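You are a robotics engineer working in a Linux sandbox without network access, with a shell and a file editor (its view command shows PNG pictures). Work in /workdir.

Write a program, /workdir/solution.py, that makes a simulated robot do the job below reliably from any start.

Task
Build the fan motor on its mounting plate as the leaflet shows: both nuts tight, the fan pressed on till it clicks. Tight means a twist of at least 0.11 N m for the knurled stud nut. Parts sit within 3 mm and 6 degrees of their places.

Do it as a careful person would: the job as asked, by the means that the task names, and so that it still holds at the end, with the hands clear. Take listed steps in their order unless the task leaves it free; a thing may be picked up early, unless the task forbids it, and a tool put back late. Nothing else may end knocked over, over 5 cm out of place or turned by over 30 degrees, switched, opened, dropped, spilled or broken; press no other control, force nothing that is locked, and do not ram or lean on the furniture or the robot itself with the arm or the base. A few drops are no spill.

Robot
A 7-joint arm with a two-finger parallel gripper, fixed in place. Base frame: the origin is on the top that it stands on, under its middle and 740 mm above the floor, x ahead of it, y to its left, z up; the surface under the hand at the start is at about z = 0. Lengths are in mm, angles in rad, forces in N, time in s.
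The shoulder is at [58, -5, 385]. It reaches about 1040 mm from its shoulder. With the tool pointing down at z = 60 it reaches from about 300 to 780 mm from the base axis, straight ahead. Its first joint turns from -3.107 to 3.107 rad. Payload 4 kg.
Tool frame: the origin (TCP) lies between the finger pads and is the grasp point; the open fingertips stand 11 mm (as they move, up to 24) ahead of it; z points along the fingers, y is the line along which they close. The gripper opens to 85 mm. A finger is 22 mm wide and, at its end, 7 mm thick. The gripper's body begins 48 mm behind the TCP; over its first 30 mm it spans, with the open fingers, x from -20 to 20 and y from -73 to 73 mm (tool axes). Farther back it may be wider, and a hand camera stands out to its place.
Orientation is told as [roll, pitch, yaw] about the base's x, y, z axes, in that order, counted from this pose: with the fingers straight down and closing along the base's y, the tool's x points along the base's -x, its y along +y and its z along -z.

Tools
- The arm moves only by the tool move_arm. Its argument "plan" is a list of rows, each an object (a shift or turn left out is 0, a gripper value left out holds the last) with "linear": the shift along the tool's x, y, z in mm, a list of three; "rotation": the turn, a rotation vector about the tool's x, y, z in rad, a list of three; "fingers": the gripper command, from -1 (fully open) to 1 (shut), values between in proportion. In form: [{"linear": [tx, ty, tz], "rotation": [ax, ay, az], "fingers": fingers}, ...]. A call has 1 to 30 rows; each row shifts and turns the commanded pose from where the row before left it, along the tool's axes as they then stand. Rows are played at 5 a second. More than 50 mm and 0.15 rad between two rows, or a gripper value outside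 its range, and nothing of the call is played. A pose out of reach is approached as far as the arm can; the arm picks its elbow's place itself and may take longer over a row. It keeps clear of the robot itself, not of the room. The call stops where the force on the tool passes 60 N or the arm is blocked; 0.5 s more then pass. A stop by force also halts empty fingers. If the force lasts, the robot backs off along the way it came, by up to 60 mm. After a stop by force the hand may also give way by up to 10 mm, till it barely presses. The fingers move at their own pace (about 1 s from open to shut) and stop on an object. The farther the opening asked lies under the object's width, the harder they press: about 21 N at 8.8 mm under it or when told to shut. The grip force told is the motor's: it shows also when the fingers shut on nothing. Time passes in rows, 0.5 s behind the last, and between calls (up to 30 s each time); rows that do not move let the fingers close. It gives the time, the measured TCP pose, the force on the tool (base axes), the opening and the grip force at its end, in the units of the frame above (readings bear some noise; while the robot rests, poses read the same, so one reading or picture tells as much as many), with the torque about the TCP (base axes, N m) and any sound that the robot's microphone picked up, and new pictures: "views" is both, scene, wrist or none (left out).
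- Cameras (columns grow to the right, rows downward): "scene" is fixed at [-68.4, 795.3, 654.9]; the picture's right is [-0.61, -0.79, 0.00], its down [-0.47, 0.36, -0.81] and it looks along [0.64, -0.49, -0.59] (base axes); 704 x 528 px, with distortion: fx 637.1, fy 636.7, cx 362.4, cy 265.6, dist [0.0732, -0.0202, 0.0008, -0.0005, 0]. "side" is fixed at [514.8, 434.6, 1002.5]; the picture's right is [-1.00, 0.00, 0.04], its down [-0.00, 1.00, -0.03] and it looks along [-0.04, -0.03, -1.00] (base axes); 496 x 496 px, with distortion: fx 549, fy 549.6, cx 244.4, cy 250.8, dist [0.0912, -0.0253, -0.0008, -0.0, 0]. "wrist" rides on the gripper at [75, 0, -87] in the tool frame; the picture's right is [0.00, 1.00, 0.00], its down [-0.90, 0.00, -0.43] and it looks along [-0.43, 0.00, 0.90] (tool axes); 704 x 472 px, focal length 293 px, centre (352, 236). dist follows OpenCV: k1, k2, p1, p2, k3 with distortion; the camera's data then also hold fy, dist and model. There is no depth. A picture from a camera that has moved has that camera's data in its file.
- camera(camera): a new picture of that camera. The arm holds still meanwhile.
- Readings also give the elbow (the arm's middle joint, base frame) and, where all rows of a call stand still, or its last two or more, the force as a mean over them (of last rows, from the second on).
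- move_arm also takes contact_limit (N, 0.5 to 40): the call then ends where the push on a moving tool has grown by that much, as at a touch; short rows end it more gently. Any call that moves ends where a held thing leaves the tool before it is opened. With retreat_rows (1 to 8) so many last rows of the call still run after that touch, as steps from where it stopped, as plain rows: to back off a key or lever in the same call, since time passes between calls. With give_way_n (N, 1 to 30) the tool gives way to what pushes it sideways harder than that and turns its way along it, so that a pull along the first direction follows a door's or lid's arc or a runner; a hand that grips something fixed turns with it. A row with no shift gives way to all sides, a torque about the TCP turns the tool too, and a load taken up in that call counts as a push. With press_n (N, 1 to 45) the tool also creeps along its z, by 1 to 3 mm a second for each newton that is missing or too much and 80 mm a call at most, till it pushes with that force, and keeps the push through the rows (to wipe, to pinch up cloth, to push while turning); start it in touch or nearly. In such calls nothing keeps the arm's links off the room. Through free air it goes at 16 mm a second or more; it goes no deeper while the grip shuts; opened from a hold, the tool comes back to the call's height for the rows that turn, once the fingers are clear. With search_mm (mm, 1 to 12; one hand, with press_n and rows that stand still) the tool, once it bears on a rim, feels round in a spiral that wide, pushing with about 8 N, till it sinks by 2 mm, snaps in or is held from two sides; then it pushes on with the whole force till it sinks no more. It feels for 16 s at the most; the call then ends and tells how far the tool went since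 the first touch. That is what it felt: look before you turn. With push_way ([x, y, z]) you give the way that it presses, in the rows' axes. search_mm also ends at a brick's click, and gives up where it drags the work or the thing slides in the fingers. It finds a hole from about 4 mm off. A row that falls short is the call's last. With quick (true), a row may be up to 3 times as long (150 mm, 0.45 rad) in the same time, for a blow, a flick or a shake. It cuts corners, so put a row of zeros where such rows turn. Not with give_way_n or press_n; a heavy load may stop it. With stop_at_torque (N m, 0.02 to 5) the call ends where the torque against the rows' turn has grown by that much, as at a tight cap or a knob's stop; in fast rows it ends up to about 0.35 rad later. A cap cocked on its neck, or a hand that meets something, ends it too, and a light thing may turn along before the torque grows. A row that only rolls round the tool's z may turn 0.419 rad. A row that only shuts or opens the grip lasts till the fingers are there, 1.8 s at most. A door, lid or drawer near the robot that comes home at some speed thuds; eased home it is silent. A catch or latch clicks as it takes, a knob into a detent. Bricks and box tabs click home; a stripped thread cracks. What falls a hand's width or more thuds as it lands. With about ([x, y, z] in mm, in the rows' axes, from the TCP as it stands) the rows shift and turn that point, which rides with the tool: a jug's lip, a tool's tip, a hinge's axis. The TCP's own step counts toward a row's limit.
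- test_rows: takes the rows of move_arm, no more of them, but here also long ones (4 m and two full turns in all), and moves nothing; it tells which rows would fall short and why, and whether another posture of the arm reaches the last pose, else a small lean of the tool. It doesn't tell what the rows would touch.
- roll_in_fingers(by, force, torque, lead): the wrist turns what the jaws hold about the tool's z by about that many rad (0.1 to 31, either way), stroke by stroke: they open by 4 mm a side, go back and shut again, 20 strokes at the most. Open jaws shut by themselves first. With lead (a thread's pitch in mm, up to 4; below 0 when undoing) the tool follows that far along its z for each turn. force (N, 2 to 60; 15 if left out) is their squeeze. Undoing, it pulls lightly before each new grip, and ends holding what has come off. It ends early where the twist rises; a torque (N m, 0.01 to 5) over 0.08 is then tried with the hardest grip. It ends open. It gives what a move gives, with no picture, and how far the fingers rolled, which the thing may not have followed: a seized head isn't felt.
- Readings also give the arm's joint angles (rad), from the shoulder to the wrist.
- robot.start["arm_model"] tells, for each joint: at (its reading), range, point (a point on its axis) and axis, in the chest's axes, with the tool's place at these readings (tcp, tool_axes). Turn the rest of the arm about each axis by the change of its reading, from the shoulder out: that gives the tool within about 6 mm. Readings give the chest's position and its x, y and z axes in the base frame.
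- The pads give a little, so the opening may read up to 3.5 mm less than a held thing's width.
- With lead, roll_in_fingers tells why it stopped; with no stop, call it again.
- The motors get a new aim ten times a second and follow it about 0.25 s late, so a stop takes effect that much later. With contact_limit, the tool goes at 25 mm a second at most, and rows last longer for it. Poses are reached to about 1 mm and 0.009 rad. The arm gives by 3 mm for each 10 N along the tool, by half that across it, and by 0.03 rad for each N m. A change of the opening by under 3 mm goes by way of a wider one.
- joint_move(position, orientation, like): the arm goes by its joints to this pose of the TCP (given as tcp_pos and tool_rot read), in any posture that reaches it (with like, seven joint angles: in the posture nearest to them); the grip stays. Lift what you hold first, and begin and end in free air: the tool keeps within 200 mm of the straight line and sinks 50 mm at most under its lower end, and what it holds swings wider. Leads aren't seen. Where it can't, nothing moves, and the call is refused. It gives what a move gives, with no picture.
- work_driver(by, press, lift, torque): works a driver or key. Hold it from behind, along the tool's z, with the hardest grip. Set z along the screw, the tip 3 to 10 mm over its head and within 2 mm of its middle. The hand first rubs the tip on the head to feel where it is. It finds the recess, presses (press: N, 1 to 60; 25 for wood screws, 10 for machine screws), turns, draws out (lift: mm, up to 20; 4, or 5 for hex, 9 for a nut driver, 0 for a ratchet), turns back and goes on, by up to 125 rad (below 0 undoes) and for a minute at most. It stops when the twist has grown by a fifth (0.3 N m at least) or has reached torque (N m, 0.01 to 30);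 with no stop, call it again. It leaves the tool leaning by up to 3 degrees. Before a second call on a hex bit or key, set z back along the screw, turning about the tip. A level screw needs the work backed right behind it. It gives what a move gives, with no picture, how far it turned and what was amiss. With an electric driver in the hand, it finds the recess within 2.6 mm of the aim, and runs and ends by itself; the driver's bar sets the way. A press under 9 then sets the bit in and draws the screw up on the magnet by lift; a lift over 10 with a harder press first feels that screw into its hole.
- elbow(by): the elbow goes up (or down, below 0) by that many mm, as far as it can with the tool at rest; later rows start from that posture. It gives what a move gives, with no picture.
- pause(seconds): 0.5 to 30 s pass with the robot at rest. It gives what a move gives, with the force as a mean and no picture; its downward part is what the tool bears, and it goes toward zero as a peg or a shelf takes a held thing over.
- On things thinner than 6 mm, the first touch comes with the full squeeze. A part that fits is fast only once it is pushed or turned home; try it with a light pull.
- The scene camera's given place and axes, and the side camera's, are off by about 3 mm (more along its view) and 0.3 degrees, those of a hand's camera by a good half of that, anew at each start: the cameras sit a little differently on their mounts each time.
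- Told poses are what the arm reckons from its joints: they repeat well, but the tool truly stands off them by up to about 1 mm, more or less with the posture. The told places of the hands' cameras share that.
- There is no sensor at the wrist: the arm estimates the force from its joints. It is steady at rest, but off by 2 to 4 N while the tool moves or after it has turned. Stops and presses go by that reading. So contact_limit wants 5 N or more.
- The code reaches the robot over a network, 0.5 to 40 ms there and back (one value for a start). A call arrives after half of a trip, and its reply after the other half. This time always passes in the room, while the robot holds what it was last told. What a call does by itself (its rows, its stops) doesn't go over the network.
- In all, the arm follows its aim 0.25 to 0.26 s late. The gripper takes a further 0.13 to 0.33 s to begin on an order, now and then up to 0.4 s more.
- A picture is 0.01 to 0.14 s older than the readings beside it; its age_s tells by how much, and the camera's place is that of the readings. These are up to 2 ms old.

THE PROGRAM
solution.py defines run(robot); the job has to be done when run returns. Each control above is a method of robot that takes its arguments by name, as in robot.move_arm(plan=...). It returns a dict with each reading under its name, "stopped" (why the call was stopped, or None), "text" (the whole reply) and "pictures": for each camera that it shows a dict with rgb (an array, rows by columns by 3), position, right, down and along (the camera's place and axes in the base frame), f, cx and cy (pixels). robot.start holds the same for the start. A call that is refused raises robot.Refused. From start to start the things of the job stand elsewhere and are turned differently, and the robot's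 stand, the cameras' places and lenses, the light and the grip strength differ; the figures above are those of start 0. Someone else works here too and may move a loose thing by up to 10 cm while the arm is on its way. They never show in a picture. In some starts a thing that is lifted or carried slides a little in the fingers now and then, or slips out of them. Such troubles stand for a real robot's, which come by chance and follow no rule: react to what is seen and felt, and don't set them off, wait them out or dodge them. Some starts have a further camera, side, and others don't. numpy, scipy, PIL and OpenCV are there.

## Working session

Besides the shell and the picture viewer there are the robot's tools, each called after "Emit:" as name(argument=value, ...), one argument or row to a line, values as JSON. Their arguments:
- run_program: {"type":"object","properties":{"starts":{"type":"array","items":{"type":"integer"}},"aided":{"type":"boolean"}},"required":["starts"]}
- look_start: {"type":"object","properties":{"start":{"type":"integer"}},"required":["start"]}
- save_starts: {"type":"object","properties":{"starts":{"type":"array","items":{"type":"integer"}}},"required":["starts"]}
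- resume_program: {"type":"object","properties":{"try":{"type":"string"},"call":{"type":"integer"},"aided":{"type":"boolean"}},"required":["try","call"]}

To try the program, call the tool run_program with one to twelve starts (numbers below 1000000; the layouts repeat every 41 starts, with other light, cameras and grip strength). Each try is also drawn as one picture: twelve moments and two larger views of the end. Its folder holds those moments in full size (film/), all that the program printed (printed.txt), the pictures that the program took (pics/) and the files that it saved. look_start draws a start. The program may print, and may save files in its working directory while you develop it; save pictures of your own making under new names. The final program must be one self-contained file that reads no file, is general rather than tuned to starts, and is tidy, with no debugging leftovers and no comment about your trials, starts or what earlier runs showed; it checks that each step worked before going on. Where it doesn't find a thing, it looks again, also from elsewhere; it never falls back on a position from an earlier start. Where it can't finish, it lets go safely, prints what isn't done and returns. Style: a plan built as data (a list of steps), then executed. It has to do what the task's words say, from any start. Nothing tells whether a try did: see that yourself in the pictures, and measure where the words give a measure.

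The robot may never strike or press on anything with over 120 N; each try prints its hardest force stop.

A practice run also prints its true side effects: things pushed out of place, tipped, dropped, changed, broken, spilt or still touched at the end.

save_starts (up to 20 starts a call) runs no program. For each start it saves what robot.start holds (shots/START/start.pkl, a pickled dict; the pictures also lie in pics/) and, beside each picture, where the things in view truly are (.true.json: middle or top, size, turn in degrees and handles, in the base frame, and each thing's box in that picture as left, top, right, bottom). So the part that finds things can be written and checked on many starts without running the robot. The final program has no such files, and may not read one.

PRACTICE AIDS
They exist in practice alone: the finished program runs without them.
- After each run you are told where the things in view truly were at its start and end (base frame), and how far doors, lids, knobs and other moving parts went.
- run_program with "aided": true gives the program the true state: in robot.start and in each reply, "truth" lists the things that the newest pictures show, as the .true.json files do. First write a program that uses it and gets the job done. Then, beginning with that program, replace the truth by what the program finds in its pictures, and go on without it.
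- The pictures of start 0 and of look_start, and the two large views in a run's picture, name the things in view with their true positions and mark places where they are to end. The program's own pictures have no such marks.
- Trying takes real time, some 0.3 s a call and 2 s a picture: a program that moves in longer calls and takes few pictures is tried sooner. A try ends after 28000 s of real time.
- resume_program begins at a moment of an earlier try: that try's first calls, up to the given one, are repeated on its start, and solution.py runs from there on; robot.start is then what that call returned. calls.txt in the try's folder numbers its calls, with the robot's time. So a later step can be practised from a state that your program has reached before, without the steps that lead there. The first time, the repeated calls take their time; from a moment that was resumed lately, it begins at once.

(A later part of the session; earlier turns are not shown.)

```bash
cd /workdir && cat src/a_geometry.py src/b_parts.py src/d_arm.py
```

```text
"""Builds the fan motor on its mounting plate.

PLAN lists the leaflet's steps. The parts and the plate are found by fitting their shapes to pictures of
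the hand camera. Each step is checked by feel, sight or sound, and is taken up again if it has gone wrong.
"""

import re
from collections import namedtuple
from functools import cached_property
from itertools import chain, islice, product

import cv2
import numpy as np
from scipy import ndimage
from scipy.spatial.transform import Rotation

# ---------------------------------------------------------------- geometry

X, Y, Z = np.eye(3)
DOWN = np.diag([-1.0, 1.0, -1.0])


def turn(axis, angle=1.0):
    return Rotation.from_rotvec(np.asarray(axis, float) * angle).as_matrix()


def rotvec(rot):
    return Rotation.from_matrix(rot).as_rotvec()


def norm(v):
    return np.linalg.norm(v, axis=-1)


def unit(v):
    return v / np.maximum(norm(v), 1e-9)[..., None]


def grid(middle, reach, step, z):
    """A level square of points."""
    flat = np.mgrid[-reach:reach:step, -reach:reach:step].transpose(1, 2, 0) + np.asarray(middle[:2], float)
    return np.insert(flat, 2, z, axis=2)


class Pose:
    """A rigid placement; called on points, it carries them to the outer frame."""

    def __init__(self, pos=(0, 0, 0), rot=np.eye(3)):
        self.pos, self.rot = np.array(pos, float), rot

    def __call__(self, points):
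        return np.asarray(points) @ self.rot.T + self.pos

    def __matmul__(self, other):
        return Pose(self(other.pos), self.rot @ other.rot)

    def __add__(self, shift):
        return Pose(self.pos + shift, self.rot)

    def inverse(self):
        return Pose(-self.pos @ self.rot, self.rot.T)

    def at_height(self, z):
        return Pose([*self.pos[:2], z], self.rot)

    def turned(self, rot, about):
        """Turned to a new orientation, with one of its own points staying in place."""
        return Pose(self(about) - rot @ about, rot)

    @property
    def yaw(self):
        return np.arctan2(-self.rot[0, 1], self.rot[1, 1])

    @property
    def tilt(self):
        return np.arccos(np.clip(self.rot[2, 2], -1, 1))


Prism = namedtuple("Prism", "outline low high holes marks pose", defaults=((), (), Pose()))
ROUND = 36


def disc(diameter, x=0.0):
    angles = np.arange(ROUND) * 2 * np.pi / ROUND
    return np.c_[np.cos(angles), np.sin(angles)] * diameter / 2 + [x, 0]


def rounded(length, width, radius):
    corner = disc(2 * radius) @ turn(Z, np.pi / ROUND)[:2, :2]
    return corner + np.sign(corner) * [length / 2 - radius, width / 2 - radius]


def box(x0, x1, y0, y1):
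    return np.array([(x0, y0), (x1, y0), (x1, y1), (x0, y1)], float)


def mirrored(*right_half):
    return np.array([*right_half, *[(-x, y) for x, y in reversed(right_half)]], float)


def prism_edges(prism, spacing=2.0):
    """Samples along a prism's edges: point, tangent and the two faces' normals."""
    samples = []
    loops = [prism.outline, *(hole[::-1] for hole in prism.holes), *prism.marks]
    for loop in loops:
        corners = np.c_[loop, np.zeros(len(loop))]
        sides = np.roll(corners, -1, 0) - corners
        tangents = unit(sides)
        normals = np.cross(tangents, Z)
        ends = np.cumsum(norm(sides))
        count = max(16, int(ends[-1] / spacing))
        for along in (np.arange(count) + 0.5) * ends[-1] / count:
            i = np.searchsorted(ends, along)
            point = corners[i] + sides[i] + tangents[i] * (along - ends[i])
            samples.append((point + prism.high * Z, tangents[i], normals[i], Z))
            samples.append((point + prism.low * Z, tangents[i], normals[i], -Z))
        if loop is prism.outline:
            for z in np.arange(prism.low + 1.5, prism.high - 1, spacing):
                samples += [(c + z * Z, Z, normals[i - 1], normals[i]) for i, c in enumerate(corners)]
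    samples = np.array(samples) @ prism.pose.rot.T
    samples[:, 0] += prism.pose.pos
    return samples


def prism_points(prism):
    """Points that fill a prism, a millimetre apart."""
    low = np.floor(prism.outline.min(0))
    mask = np.zeros(np.ceil((prism.outline.max(0) - low) * 4 + 1).astype(int)[::-1], np.uint8)
    cv2.fillPoly(mask, [np.int32(np.round((loop - low) * 4)) for loop in (prism.outline, *prism.holes)], 1)
    flat = np.argwhere(mask[::4, ::4].T) + low
    heights = np.linspace(prism.low + 0.4, prism.high - 0.4, int(prism.high - prism.low) + 1)
    return prism.pose(np.c_[np.tile(flat, (len(heights), 1)), np.repeat(heights, len(flat))])


class Shape:
    """A solid made of prisms, with the edges that a camera can see on it."""

    def __init__(self, *prisms):
        self.prisms = prisms
        self.points = np.concatenate([prism_points(p) for p in prisms])
        self.low = np.floor(self.points.min(0)) - 2
        self.size = np.ptp(self.points, axis=0)
        self.middle = self.points.min(0) + self.size / 2
        self.cells = np.zeros((self.size + 6).astype(int), bool)
        self.cells[tuple(np.round(self.points - self.low).astype(int).T)] = True
        edges = np.concatenate([prism_edges(p) for p in prisms])
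        self.edges = edges[~self.holds(self.beside(edges))]

    @staticmethod
    def beside(edges):
        return edges[:, 0] + 1.2 * unit(edges[:, 2] + edges[:, 3])

    def holds(self, points):
        cells = np.clip((points - self.low + 0.5).astype(int), 0, np.array(self.cells.shape) - 1)
        return self.cells[cells[..., 0], cells[..., 1], cells[..., 2]]

    def hides(self, points, eye):
        sight = unit(eye - points)
        nearest = ((self.middle - points) * sight).sum(1) - norm(self.size) / 2
        steps = np.maximum(nearest, 0.5) + np.arange(0, norm(self.size), 1.5)[:, None]
        return self.holds(points + steps[..., None] * sight).any(0)

    def outline(self, pose, eye, rough=False):
        """Points and tangents, in the base frame, of the visible rims of upward faces.

        A rough outline also has the hidden ones, and the streaks of shine along a lying cylinder.
        """
        eye, up = pose.inverse()(eye), pose.rot[2]
        point, tangent, first, second = self.edges.transpose(1, 0, 2)
        facing = [(normal * (eye - point)).sum(1) > 0 for normal in (first, second)]
        smooth = (first * second).sum(1) > 0.97
        streak = rough & (tangent[:, 2] > 0.99) & facing[0] & (first @ up > 0.5)
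        grazed = ((facing[0] != facing[1]) | streak) & (abs(tangent @ up) < 0.7)
        edges = self.edges[np.where(smooth, grazed, np.maximum(first @ up, second @ up) > 0.5)]
        if not rough:
            edges = edges[~self.hides(self.beside(edges), eye)]
        return pose(edges[:, 0]), edges[:, 1] @ pose.rot.T

    def tops(self, pose):
        """Its highest points, 2 mm apart, in the base frame."""
        points = pose(self.points)
        points = points[np.argsort(-points[:, 2])]
        return points[np.unique(points[:, :2] // 2 @ [1, 4096], return_index=True)[1]]

    def placed(self, pose):
        return [p._replace(pose=pose @ p.pose) for p in self.prisms]


# ---------------------------------------------------------------- the parts and the plan

STUD = 29
STUD_TOP = 104
SHAFT_TOP = 126
NUT_START, NUT_SEAT = 93, 88
TABLE, BOARD, PLATE_TOP = 0, 8, 12
STUD_HOLES = [disc(6, -STUD), disc(6, STUD)]
BLADE = np.array([(8, -4.1), (34.2, -16), (40.1, -9.4), (42.2, 0), (40.1, 9.4), (34.2, 16), (8, 4.1)])
ON_EDGE, ON_SIDE, CROSSWISE = (turn(axis, np.pi / 2) for axis in (X, Y, Z))

# period: the turn after which the part looks the same (0 for a round one)
# stock: the height of its foot where it is laid out
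# reversible: whether it is the same upside down
# upright, fallen: the grips on it when it stands and when it has tipped over, the best one first
Part = namedtuple("Part", "name shape period stock reversible upright fallen", defaults=(False, (), ()))
# rot: how the part lies; the fingers then close along y, across this width, on this point of it
Grip = namedtuple("Grip", "width point rot", defaults=(np.eye(3),))

PLATE = Part("mounting plate", Shape(
    Prism(box(-61.6, 61.6, -47.6, 79.6), 0, PLATE_TOP),
    Prism(box(29.8, 37, 30.4, 54.4), PLATE_TOP, 47.9),
    Prism(box(-37, -29.8, 30.4, 54.4), PLATE_TOP, 47.9),
    Prism(box(-16, 16, 32.4, 52.4), PLATE_TOP, 41),
    *(Prism(disc(14, x), PLATE_TOP, 26) for x in (-STUD, STUD)),
    *(Prism(disc(4.1, x), PLATE_TOP, STUD_TOP) for x in (-STUD, STUD)),
), 2 * np.pi, TABLE)

BRACKET = Part("bearing bracket", Shape(
    Prism(mirrored((8, -12.3), (37.2, -6.2), (37.2, 6.2), (8, 12.3)), 0, 8, [*STUD_HOLES, disc(7)], [disc(14.8)]),
), np.pi, 15, True, [Grip(24, (0, 0, 1.5)), Grip(74, (0, 0, 1.5), CROSSWISE)],
    [Grip(74, (0, 0, 4), CROSSWISE @ ON_EDGE), Grip(8, (0, 0, 4), ON_EDGE)])

SPACER = Part("spacer", Shape(
    Prism(disc(12.8), 0, 14, [disc(6.2)]),
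), 0, BOARD, True, [Grip(13, (0, 0, 6.5))], [Grip(13, (0, 0, 7), ON_SIDE), Grip(14, (0, 0, 7), CROSSWISE @ ON_SIDE)])

FRAME = Part("frame", Shape(
    Prism(mirrored((31.1, -22.4), (36.2, -17.2), (36.2, 54.2), (24, 54.2), (24, 48.2), (28.2, 48.2),
                   (28.2, 35.8), (24, 35.8), (24, 20)), 0, 18, [*STUD_HOLES, disc(32)]),
), 2 * np.pi, BOARD, False, [Grip(42, (0, -1.1, 7)), Grip(72, (0, 6, 7), CROSSWISE)])

COIL = Part("coil", Shape(
    Prism(box(20.1, 22.1, -13, 13), 0, 32),
    Prism(box(-22.1, -20.1, -13, 13), 0, 32),
    Prism(box(-28, 28, -5.9, 5.9), 7.2, 24.8),
    Prism(rounded(28, 23.4, 4.3), -20, 20, pose=Pose(16 * Z, ON_SIDE)),
), np.pi, BOARD, True, [Grip(26, (0, 0, 22)), Grip(56, (0, 0, 18), CROSSWISE)],
    [Grip(56, (0, 0, 16), CROSSWISE @ ON_EDGE), Grip(28, (0, 0, 16), ON_EDGE)])

ROTOR = Part("rotor", Shape(
    Prism(disc(4.4), 0, 106),
    Prism(disc(12), 14.6, 58.4),
    Prism(disc(27.7), 24.6, 48.4),
), 0, 10, False, [Grip(6, (0, 0, 66))], [Grip(6, (0, 0, 80), ON_SIDE), Grip(30, (0, 0, 38), ON_SIDE)])

NUT = Part("nut", Shape(
    Prism(disc(15.5), 0, 12, [disc(6.2)]),
), 0, BOARD, True, [Grip(16, (0, 0, 6.5))], [Grip(16, (0, 0, 6), ON_SIDE), Grip(12, (0, 0, 6), CROSSWISE @ ON_SIDE)])

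FAN = Part("fan", Shape(
    Prism(disc(16), 0, 26),
    *(Prism(BLADE, -0.6, 0.6, pose=Pose(6.2 * Z, turn(Z, 0.4 * np.pi * k + np.pi) @ turn(X, 0.315)))
      for k in range(5)),
), 0.4 * np.pi, BOARD, False, [Grip(18, (0, 0, 19))])

PARTS = BRACKET, SPACER, FRAME, COIL, ROTOR, NUT, FAN

# seat: the place of the part's foot on the plate; entries: the heights at which it meets a pin or a bore
Step = namedtuple("Step", "action what part seat entries", defaults=(None, None, ()))

PLAN = [
    Step("find", "the plate and the parts"),
    Step("mount", "the lower bracket", BRACKET, (0, 0, 26), [STUD_TOP]),
    Step("mount", "the first lower spacer", SPACER, (STUD, 0, 34), [STUD_TOP]),
    Step("mount", "the second lower spacer", SPACER, (-STUD, 0, 34), [STUD_TOP]),
    Step("mount", "the frame", FRAME, (0, 0, 48), [STUD_TOP]),
    Step("mount", "the coil", COIL, (0, 42.2, 41), [59]),
    Step("mount", "the rotor", ROTOR, (0, 0, 20), [42, 34]),
    Step("mount", "the first upper spacer", SPACER, (STUD, 0, 66), [STUD_TOP]),
    Step("mount", "the second upper spacer", SPACER, (-STUD, 0, 66), [STUD_TOP]),
    Step("mount", "the upper bracket", BRACKET, (0, 0, 80), [SHAFT_TOP, STUD_TOP]),
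    Step("mount", "the first nut", NUT, (STUD, 0, NUT_START), [STUD_TOP]),
    Step("tighten", "the first nut", NUT, (STUD, 0, NUT_SEAT)),
    Step("mount", "the second nut", NUT, (-STUD, 0, NUT_START), [STUD_TOP]),
    Step("tighten", "the second nut", NUT, (-STUD, 0, NUT_SEAT)),
    Step("mount", "the fan", FAN, (0, 0, 114), [SHAFT_TOP]),
    Step("press", "the fan", FAN, (0, 0, 114)),
]


# ---------------------------------------------------------------- the arm

OPEN = 85
TRAVEL = 165
TOUCH = 10
SHOULDER = np.array([60, 0, 385])
STRETCH = 720


class Setback(Exception):
    """Something went wrong that another attempt may put right."""


class Failure(Exception):
    """The job cannot go on."""


def hand(pos, yaw=0.0, lean=0.0):
    """A tool pose with the fingers down; a positive lean tips the hand towards its camera."""
    return Pose(pos, turn(Z, yaw) @ turn(Y, -lean) @ DOWN)


def wrist_yaw(tool):
    """The tool's yaw, counted within the wrist's range."""
    return (tool.yaw + 1.5 * np.pi) % (2 * np.pi) - 1.5 * np.pi


def to_wrist(tool):
    return tool([0, 0, -309.5]) - SHOULDER


def reachable(tool):
    bearing = np.arctan2(tool.pos[1], tool.pos[0])
    return 300 < norm(to_wrist(tool)) < STRETCH and -4.7 < wrist_yaw(tool) - bearing < 0.02


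def above(point, height=TRAVEL):
    """A pose within reach from which the camera looks down on a point; None if there is none."""
    poses = (hand([point[0] + 20 - back, point[1], height], 0, lean)
             for back in sorted(range(-120, 200, 20), key=abs)
             for lean in np.arange(0, 0.01 + max(back, 0) / 150, 0.05))
    return next(filter(reachable, poses), None)


def way(start, end, shares):
    """Poses between two poses, which keep within the wrist's range and the arm's reach."""
    first, last = (turn(Z, -wrist_yaw(tool)) @ tool.rot for tool in (start, end))
    swing, lean = wrist_yaw(end) - wrist_yaw(start), rotvec(last @ first.T)
    tools = [Pose(start.pos + share * (end.pos - start.pos),
                  turn(Z, wrist_yaw(start) + share * swing) @ turn(lean, share) @ first) for share in shares]
    stretch = max(STRETCH, norm(to_wrist(start)), norm(to_wrist(end)))
    return [tool + min(0, stretch - norm(to_wrist(tool))) * unit(to_wrist(tool) * [1, 1, 0]) for tool in tools]


def rows_along(poses):
    steps = [before.inverse() @ after for before, after in zip(poses, poses[1:])]
    return [{"linear": step.pos.tolist(), "rotation": rotvec(step.rot).tolist()} for step in steps]


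def path(start, end, pace=None):
    """Rows from one pose to another, of pace mm each or else eased in and out."""
    angle = sum(norm(row["rotation"]) for row in rows_along(way(start, end, np.linspace(0, 1, 9))))
    count = int(np.ceil(max(norm(end.pos - start.pos) / (pace or 28), angle / 0.085, 1 if pace else 3)))
    shares = np.linspace(0, 1, count + 1)
    return rows_along(way(start, end, shares if pace else (1 - np.cos(np.pi * shares)) / 2))


def headroom(tool, opening, tops):
    """How far the hand can sink before it meets one of these points."""
    tip, inner = fingertip(opening), opening / 2
    boxes = np.array([[(-12, inner, tip - 22), (12, inner + 7.5, tip)],
                      [(-13, inner, tip - 40), (13, inner + 17, tip - 22)],
                      [(-20, inner + 3, -48), (20, inner + 40, tip - 40)],
                      [(-21, 0, -78), (21, 74, -48)],
                      [(-45, 0, -140), (100, 55, -76)],
                      [(-50, 0, -330), (50, 50, -140)]])
    points, up = tool.inverse()(tops), tool.rot[2] + 1e-9
    room = np.inf
    for corners in np.concatenate([boxes, boxes * [1, -1, 1]]):
        ends = (corners[:, None] - points) / up
        enter, leave = ends.min(0).max(1), ends.max(0).min(1)
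        room = enter[enter < leave].min(initial=room)
    return room


def fingers(opening):
    return {"fingers": float(np.clip(1 - 2 * opening / OPEN, -1, 1))}


class Arm:
    """The robot, moved by poses in the base frame."""

    def __init__(self, robot):
        self.robot, self.reply = robot, robot.start
        self.bias, self.pictures = np.zeros(6), 0
        self.aim = self.tool
        self.mount_error, self.cast = np.zeros(6), 1
        self.loaded = self.cramped = False
        self.heard = set()

    @property
    def tool(self):
        """The tool's reading, brought into line with the told places of the hand camera."""
        rot = Rotation.from_euler("xyz", self.reply["tool_rot"]).as_matrix() @ DOWN
        return Pose(self.reply["tcp_pos"] + self.bias[:3], turn(self.bias[3:]) @ rot)

    @property
    def opening(self):
        return self.reply["grip_width"]

    def play(self, rows, **options):
        """Plays rows and tells why they were stopped, if they were."""
        self.reply = self.robot.move_arm(plan=rows, **options)
        stopped = self.reply["stopped"] or ""
        for sounds in re.findall("heard:(.*)", self.reply["text"]):
            self.heard.update(re.findall("[a-z]+", sounds))
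        short = "out of reach" in self.reply["text"]
        self.cramped |= short
        if stopped or short:
            self.aim = self.tool
        if self.loaded and (self.opening < 2 or "left the tool" in stopped):
            self.loaded = False
            raise Setback("it slipped out of the fingers")
        return stopped

    def play_all(self, rows, **options):
        return any(self.play(rows[i:i + 30], **options) for i in range(0, len(rows), 30))

    def move(self, target, pace=None, opening=None, **options):
        rows = path(self.aim, target, pace)
        if opening is not None:
            rows[0].update(fingers(opening))
            rows.append(fingers(opening))
        self.aim = target
        return self.play_all(rows, **options)

    def go(self, target, opening=None):
        """Moves through free air, and learns from what is left of the way."""
        swings = norm(target.rot[:, 2] - self.aim.rot[:, 2]) > 0.4
        stopped = self.move(target, opening=opening)
        if swings and not stopped:
            self.reply = self.robot.elbow(by=200)
        if not stopped and norm(self.tool.pos - target.pos) > 3:
            self.aim = self.tool
            stopped = self.move(target, contact_limit=2 * TOUCH)
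        if stopped or norm(self.tool.pos - target.pos) > 6:
            raise Setback("the arm was held up on its way")
        self.aim = Pose(self.aim.pos + 0.4 * (self.tool.pos - self.aim.pos),
                        turn(rotvec(self.tool.rot @ self.aim.rot.T), 0.15) @ self.aim.rot)

    def feel(self, target, pace):
        """Moves till something bears the hand, and tells whether something does."""
        for _ in range(12):
            before = self.tool.pos
            if not self.move(target, pace, contact_limit=TOUCH):
                return False
            if norm(self.tool.pos - before) < 1:
                break
            pace = min(pace, 2)
        return True

    def rise(self, height=TRAVEL):
        if self.aim.pos[2] < height - 3:
            self.go(self.aim.at_height(height))

    def grip(self, opening):
        self.loaded = False
        self.play([fingers(opening)])

    def roll(self, angle, rows=4, **stop):
        """Turns the hand about its own axis, and tells whether it came to the stop asked for."""
        self.aim = self.aim @ Pose(rot=turn(Z, angle))
        stopped = self.play_all([{"rotation": [0, 0, angle / rows]}] * rows, **stop)
        if "crack" in self.heard:
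            raise Failure("the thread has stripped")
        if stopped and not stop:
            raise Setback("the hand was held up in its turn")
        return stopped

    def search(self):
        """Feels round for the hole with the held part, and lets it sink as far as it will."""
        self.play([{}] * 3, press_n=8, search_mm=3, push_way=(-self.aim.rot[2]).tolist())
        self.aim = self.tool

    def let_go(self):
        """Takes the pressure off, opens a little and draws the fingers up."""
        self.loaded = False
        self.move(self.aim.at_height(self.tool.pos[2]), pace=5)
        self.grip(max(self.opening + 5, 11))
        self.move(self.aim + 20 * Z, pace=8)
        self.rise()

    def look(self, tool=None, opening=None):
        if tool:
            self.go(tool, opening)
        picture = self.robot.camera(camera="wrist")["pictures"]["wrist"]
        if not self.pictures:
            palm = np.mean(picture["rgb"][-25:, 320:384], axis=(0, 1))
            self.cast = np.clip(palm / palm[1], 0.87, 1.12)
        view = View(picture, self.opening, self.mount_error, self.cast)
        self.pictures += 1
        self.bias += np.r_[view.tool.pos - self.tool.pos, rotvec(view.tool.rot @ self.tool.rot.T)] / self.pictures
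        return view

    def can_reach(self, *targets):
        poses = [self.aim] + [p for a, b in zip((self.aim, *targets), targets) for p in way(a, b, np.arange(1, 9) / 8)]
        return "fall short" not in self.robot.test_rows(plan=rows_along(poses))["text"]

    def unwind(self, spot):
        """Brings the arm, high over a spot, into the posture that it works in."""
        for _ in range(20):
            if self.aim.pos[2] < 380:
                self.move(self.aim.at_height(390))
        self.reply = self.robot.joint_move(position=[*spot[:2].tolist(), 380], orientation=[0, 0, -np.pi / 2],
                                           like=[0.3, 0.5, -0.56, 1.4, 0.28, 1.24, 0.67])
        self.aim, self.cramped = self.tool, False
```

```bash
cd /workdir && cat src/e_bench.py
```

```text
# ---------------------------------------------------------------- finding things

SEEN, SURE = 0.42, 0.6
LEANS = sorted([*np.linspace(-0.4, 0.4, 41), 0.5, 0.65, -0.5, -0.65, -0.9], key=abs)

# offset: how far the part lies from the middle of the pads' width
Grasp = namedtuple("Grasp", "tool grip offset")


def grips_on(part, pose):
    return part.fallen if part.fallen and pose.tilt > 0.8 else part.upright


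def is_round(part):
    """Whether the part is round where it is gripped."""
    return part.period < np.pi


def is_small(part):
    return norm(part.shape.size) < 40


def slant(part, held):
    """The angle between the fingers and the downward axis of a part held at this pose."""
    along = -held.rot[2, 2]
    return np.arccos(np.clip(abs(along) if part.reversible else along, -1, 1))


def grasp_on(pose, grip, floor, yaw, lean, offset=0):
    """The grasp that has the pads' lower end on a grip's point, with the fingertips off the floor."""
    tip = fingertip(grip.width)
    tool = hand(pose(grip.point), yaw, lean) @ Pose([offset - 10 * np.sin(lean), 0, 4 - tip])
    return Grasp(tool + max(0, floor + 1.5 - tool([11 * np.sign(lean), 0, tip])[2]) * Z, grip, offset)


def grasps_on(part, pose, floor):
    """All grasps on a part that are within reach; a small part may also be taken with the pads' edge."""
    grips = grips_on(part, pose)
    yaws = np.arange(0, 6.28, np.pi / 12 if is_round(part) and grips is part.upright else np.pi)
    ways = [*product(LEANS, [0]), *product((0, 0.15, -0.15), (-7, 7) * bool(is_small(part)))]
    grasps = (grasp_on(pose, grip, floor, yaw + Pose(rot=pose.rot @ grip.rot.T).yaw, lean, offset)
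              for grip, yaw, (lean, offset) in product(grips, yaws, ways))
    return [grasp for grasp in grasps if reachable(grasp.tool)]


class Bench:
    """What is known of the plate and the loose parts, and the looking that keeps it up to date."""

    def __init__(self, arm):
        self.arm = arm
        self.motor = PLATE.shape
        self.plate = self.middle = self.surroundings = None
        self.boards, self.first_views, self.laid_out, self.holders = [], [], [], []
        self.tried, self.missed = [], []

    def survey(self):
        """Finds the plate and the parts from high up, beginning where the scene camera shows the boards."""
        arm = self.arm
        boards = View(arm.robot.start["pictures"]["scene"]).boards()
        spots = [np.mean(boards, axis=0)] if len(boards) == 2 else []
        spots += [520 * turn(Z, bearing)[:, 0] for bearing in (0.6, 1.0, 0.2)]
        self.middle = spots[0]
        arm.unwind(self.middle)
        for spot in spots:
            overview = arm.look(hand(spot - 25 * Y, -np.pi / 2).at_height(340), OPEN)
            self.middle, self.boards, self.surroundings = spot, overview.boards(), overview.surroundings()
            score, plate = self.spot_plate(overview)
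            if score > 0.35 and self.calibrate(overview, plate):
                self.first_views = [arm.look(tool) for tool in (above(board, 200) for board in self.boards) if tool]
                for part in PARTS:
                    places = self.new_places(self.first_views, part, part.upright[:1], SURE)
                    self.laid_out += [(part, pose) for pose in places]
                    self.holders += [part.shape.tops(pose)[:, :2] for pose in places if not is_round(part)]
                return
            arm.rise(340)
        raise Failure("the mounting plate is not to be seen")

    def calibrate(self, overview, plate):
        """Looks at the plate from three sides, for its place and for how the camera sits on the hand."""
        middle = plate(PLATE.shape.middle)
        views = [self.arm.look(hand(middle + 15 * turn(Z, yaw)[:, 0], yaw).at_height(150))
                 for yaw in (-np.pi / 2, -np.pi, 0)]
        for reach in (12, 5):
            score, plate = fit([*views, overview], PLATE.shape, plate, [10, 10, 0.7, 0, 0, 0.2], reach=reach,
                               mount_slack=[2, 2, 3, 0.003, 0.003, 0.003])
        if score > 0.5:
            self.plate, self.arm.mount_error = plate, overview.mount_error
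        return score > 0.5

    def clearance(self, point):
        return norm(self.surroundings[:, :2] - point[:2]).min(initial=999) - 2

    def on_bench(self, point):
        return self.clearance(point) > 2 and norm(point - self.middle) < 440 and above(point) is not None

    def on_plate(self, point):
        return PLATE.shape.holds(self.plate.inverse()([*point[:2], PLATE_TOP / 2]))

    def tops(self):
        """The tops of the motor, of the leaflet and of the table round them."""
        return np.concatenate([self.motor.tops(self.plate), self.surroundings, *grid(self.plate.pos, 300, 6, TABLE)])

    def loose_tops(self):
        """The tops of the parts that are still laid out."""
        return np.concatenate([np.empty((0, 3)), *(part.shape.tops(pose) for part, pose in self.laid_out)])

    def spot_plate(self, view):
        def allowed(point):
            return view.board[view.cells(grid(point, 45, 6, TABLE))].mean() < 0.3 and self.on_bench(point)

        poses = guesses(view, PLATE, TABLE, allowed, count=8)
        return best(fit([view], self.motor, pose.turned(turn(Z, yaw) @ pose.rot, PLATE.shape.middle),
                        flat_slack(PLATE, pose)) for pose in poses for yaw in np.arange(4) * np.pi / 2)

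    def track_plate(self, view, load=()):
        """Follows the plate, which is loose, in a new picture, and tells whether it is still near its place."""
        blockers = [(self.motor, self.plate), *load]
        score, plate = best(fit([view], PLATE.shape, start, [3, 3, 1, 0, 0, 0.02], blockers)
                            for start in (self.plate, view.aligned(self.motor, self.plate)))
        if score > 0.5:
            self.plate = plate.at_height(self.plate.pos[2])
        return score > 0.5

    def find_plate(self):
        """Looks for the plate round where it last stood."""
        for view in self.look_round(self.plate(PLATE.shape.middle), 260):
            score, plate = self.spot_plate(view)
            if score > SEEN:
                self.plate = plate
                return
        raise Failure("the mounting plate is no longer to be seen")

    def look_round(self, first, height):
        """Yields views of the bench, beginning at a point."""
        known = sorted([*self.boards, self.plate.pos], key=lambda spot: norm(spot - first))
        shifts = (0, 0, 0), (-70, 90, 0), (90, -30, 0), (-70, -30, 0), (90, 90, 0)
        for spot in (first, *(spot + shift for shift in shifts for spot in known)):
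            tool = above(spot, height)
            if tool and headroom(tool, OPEN, self.surroundings) > 0:
                self.arm.rise(height)
                yield self.arm.look(tool, None if self.arm.loaded else OPEN)

    def standing_out(self, view, part, pose):
        """How far a view bears out that a thing of this outline lies there by itself, from 0 to 1."""
        own, square = view.silhouette(part.shape, pose), np.ones((3, 3))
        ring = np.argwhere(cv2.dilate(own, square, iterations=4) > cv2.dilate(own, square))[::4]
        around = view.on_plane(ring[:, ::-1], TABLE)
        clear = view.ground[tuple(ring.T)] | view.behind(self.motor, self.plate, around)
        if self.clearance(pose.pos) < 20:
            clear |= [self.clearance(point) < 3 for point in around]
        clear = clear[view.shows(around)]
        filled = ~view.ground[cv2.erode(own, square) > 0]
        unhidden = ~view.behind(self.motor, self.plate, pose(part.shape.points[::len(part.shape.points) // 50]))
        shares = [(test.sum() + 1) / (len(test) + 1) for test in (clear, filled, unhidden)]
        return min(1, *np.divide(shares, (0.78 if is_small(part) else 0.4, 0.72, 0.7))) ** 2

    def new_places(self, views, part, grips, least):
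        """The likely places of a part that aren't known yet: the sure ones first, by their distance from the plate."""
        matches = []
        for view, grip in product(views, grips):
            poses = guesses(view, part, BOARD, self.on_bench, grip.rot)
            alone = (pose for pose in poses if self.standing_out(view, part, pose) > 0.5)
            matches += [self.settle([view], part, pose) for pose in islice(alone, 12 if is_small(part) else 4)]
        middle, distinct = part.shape.middle, []
        taken = [pose(middle) for kind, pose in self.laid_out if kind is part]
        for score, pose in sorted(matches, key=lambda match: -match.score):
            if score > least and all(norm(pose(middle) - place) > norm(part.shape.size) / 2 for place in taken):
                distinct.append(Match(min(score, SURE), pose))
                taken.append(pose(middle))
        return [pose for _, pose in sorted(distinct, key=lambda m: (-m.score, norm(m.pose.pos - self.plate.pos)))]

    def known_places(self, part):
        """Yields and forgets the places where parts of this kind were laid out."""
        for pose in [pose for kind, pose in self.laid_out if kind is part]:
            self.laid_out = [other for other in self.laid_out if other[1] is not pose]
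            yield pose

    def sightings(self, part, lost_at=None):
        """Yields places where a part may be: those known, then ever less sure ones from new pictures.

        A lost part is first looked for all round, before another of its kind is taken.
        """
        if lost_at is None:
            yield from self.known_places(part)
        grips = [part.upright[0], *part.fallen[:1]]
        for count, view in enumerate(self.look_round(self.arm.tool.pos if lost_at is None else lost_at, 200)):
            for pose in self.new_places([view], part, grips, max(SEEN, 0.56 - 0.03 * count)):
                self.tried.append(pose(part.shape.middle))
                if sum(norm(place - self.tried[-1]) < 10 for place in self.tried) < 3 + count // 3:
                    yield pose
            if count == 3:
                yield from self.known_places(part)

    def floors(self, view, part, point):
        """The heights on which a part may rest here, by the colours round it."""
        if self.on_plate(point):
            return {PLATE_TOP}
        around = view.cells(grid(point, norm(part.shape.size) / 2 + 5, 2, point[2]))
        board, table = view.board[around].sum(), view.table[around].sum()
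        return {*[part.stock, BOARD] * bool(5 * board >= table), *[TABLE] * bool(5 * table >= board)}

    def settle(self, views, part, pose):
        """Fits a part on the floor that suits the views best, or propped on something if that suits far better."""
        shape, lie, blockers = part.shape, grips_on(part, pose)[0].rot, [(self.motor, self.plate)]
        level = pose.turned(turn(Z, Pose(rot=pose.rot @ lie.T).yaw) @ lie, shape.middle)
        sight = views[-1].camera.pos - pose(shape.middle)
        starts = [level + sight / sight[2] * (resting(part, lie, floor) - level.pos[2])
                  for floor in self.floors(views[-1], part, pose(shape.middle))]
        starts += [views[-1].aligned(shape, start) for start in starts]
        match = best(fit(views, shape, start, flat_slack(part, level), blockers) for start in starts)
        if 0.2 < match.score < 0.68 and (len(views) > 1 or not is_small(part)):
            starts = [match.pose.turned(turn(axis, 0.22) @ match.pose.rot, shape.middle) for axis in (X, Y, -X, -Y)]
            free = best(fit(views, shape, start, [5, 5, 5, 0.2, 0.2, 0.2], blockers) for start in (pose, *starts))
            propped = Pose(rot=free.pose.rot @ lie.T).tilt > max(0.05, 4.5 / norm(shape.size))
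            if propped and -3 < free.pose(shape.points)[:, 2].min() < 28 and free.score > match.score + 0.1:
                match = free
        score, pose = match
        if is_round(part) and pose.tilt > 0.8:
            now = views[-1].likeness(shape, pose)[0]
            there_before = any(view.likeness(shape, view.aligned(shape, pose, 4))[0] > 0.7 * now
                               for view in self.first_views if view.shows(pose.pos))
            at_holder = any(norm(holder - pose(shape.middle)[:2]).min() < 10 for holder in self.holders)
            score = (score + now) / 2 * (0.75 if there_before or (at_holder and is_small(part)) else 1)
        if self.motor.holds(self.plate.inverse()(pose(shape.points))).mean() > 0.15:
            score /= 2
        return Match(score * self.standing_out(views[-1], part, pose), pose)

    def clutter(self, view, part, pose, floor):
        """Points over whatever lies round a part."""
        points = grid(pose(part.shape.middle), 70, 2, floor)
        own = ndimage.binary_dilation(view.behind(part.shape, pose, points), iterations=2)
        bare = (view.ground if floor > TABLE + 3 else view.table)[view.cells(points)]
        motor = view.behind(self.motor, self.plate, points - 3 * Z)
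        return points[ndimage.binary_opening(~(own | bare | motor))] + 12 * Z

    def choose_grasp(self, part, pose, view, wanted_slant):
        """The grasp that has room, is in reach and holds the part nearest to a slant; None if there is none."""
        floor = min(pose(part.shape.points)[:, 2].min() - 0.4, PLATE_TOP if self.on_plate(pose.pos) else BOARD)
        fixed, loose = np.concatenate([self.motor.tops(self.plate), self.surroundings]), self.loose_tops()
        clutter = self.clutter(view, part, pose, floor)

        def awkwardness(grasp):
            tool = grasp.tool
            rank = [grip is grasp.grip for grip in grips_on(part, pose)].index(True)
            misses = sum(norm(tool.pos - other.pos) < 40 and abs(np.cos(tool.yaw - other.yaw)) > 0.8
                         for other, grip in self.missed if grip is grasp.grip)
            return (10 * np.sqrt(abs(slant(part, tool.inverse() @ pose) - wanted_slant)) + 0.3 * abs(wrist_yaw(tool))
                    - 0.5 * tool.tilt + 6 * np.sqrt(rank) + 12 * misses + 2 * bool(grasp.offset))

        def crowding(tool, opening):
            if headroom(tool, opening, fixed) < -1:
                return np.inf
            return (12 * (headroom(tool, opening, loose) < 0) + 4 * (headroom(tool, opening, clutter) < 0)
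                    + (headroom(tool, opening + 8, clutter) < 0))

        chosen, least = None, np.inf
        for grasp in sorted(grasps_on(part, pose, floor), key=awkwardness):
            if awkwardness(grasp) >= least:
                break
            cost = awkwardness(grasp) + crowding(grasp.tool, grasp.grip.width + 10)
            if cost < least and self.arm.can_reach(grasp.tool + 100 * Z, grasp.tool):
                chosen, least = grasp, cost
        return chosen

    def can_raise(self, part, pose):
        """Whether the hand can lean far enough over a part that lies on the table to stand it up afterwards."""
        grip, tops = part.fallen[0], self.tops()
        yaw = Pose(rot=pose.rot @ grip.rot.T).yaw
        tools = (grasp_on(pose, grip, TABLE, yaw + half, LEANS[-1]).tool for half in (0, np.pi))
        return any(slant(part, tool.inverse() @ pose) < 0.9 and reachable(tool) and reachable(tool + 100 * Z)
                   and headroom(tool, grip.width + 10, tops) > -1 for tool in tools)

    def approach(self, part, pose, wanted_slant):
        """Brings the open fingers over a sighted part. Gives its pose and the grasp, or None if it isn't there."""
        arm, middle = self.arm, pose(part.shape.middle)
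        arm.rise()
        views = [arm.look(above(middle), OPEN)]
        score, pose = self.settle(views, part, pose)
        if score > 0.3 and (score < SURE or pose.tilt > 0.01 or abs(pose.pos[2] - part.stock) > 1):
            views.insert(0, arm.look(above(middle + 80 * Y) or above(middle - 80 * X)))
            score, pose = self.settle(views, part, pose)
        for near in (False, True):
            if near:
                views.insert(0, arm.look())
                score, pose = self.settle(views, part, pose)
                score = max(score, fit(views[:1], part.shape, pose, flat_slack(part, pose, 1), reach=3).score)
            grasp = score > SEEN and self.choose_grasp(part, pose, views[-1], wanted_slant)
            if not grasp:
                return None
            self.hover(part, pose, grasp)
        return pose, grasp

    def hover(self, part, pose, grasp):
        tool, grip, _ = grasp
        over = tool + (pose(part.shape.points)[:, 2].max(initial=34) - pose(grip.point)[2] + 14) * Z
        if norm(over.pos - self.arm.aim.pos) > 15 or norm(rotvec(over.rot @ self.arm.aim.rot.T)) > 0.1:
            self.arm.rise()
            self.arm.go(over.at_height(max(over.pos[2], TRAVEL)), grip.width + 10)
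        self.arm.go(over, grip.width + 10)

    def free_spots(self):
        """The middles of the widest bare stretches of table near the plate."""
        self.arm.rise(260)
        view = self.arm.look(above(self.plate.pos, 260))
        floor = grid(self.plate.pos, 260, 5, TABLE)
        bare = ndimage.binary_closing(view.table[view.cells(floor)]) & view.shows(floor)
        room = 5 * ndimage.distance_transform_edt(bare)
        merit = np.minimum(room, 75) - 0.1 * norm(floor - self.plate.pos)
        peaks = (merit == ndimage.maximum_filter(merit, 15)) & (room > 35)
        return floor[peaks][np.argsort(-merit[peaks])]
```

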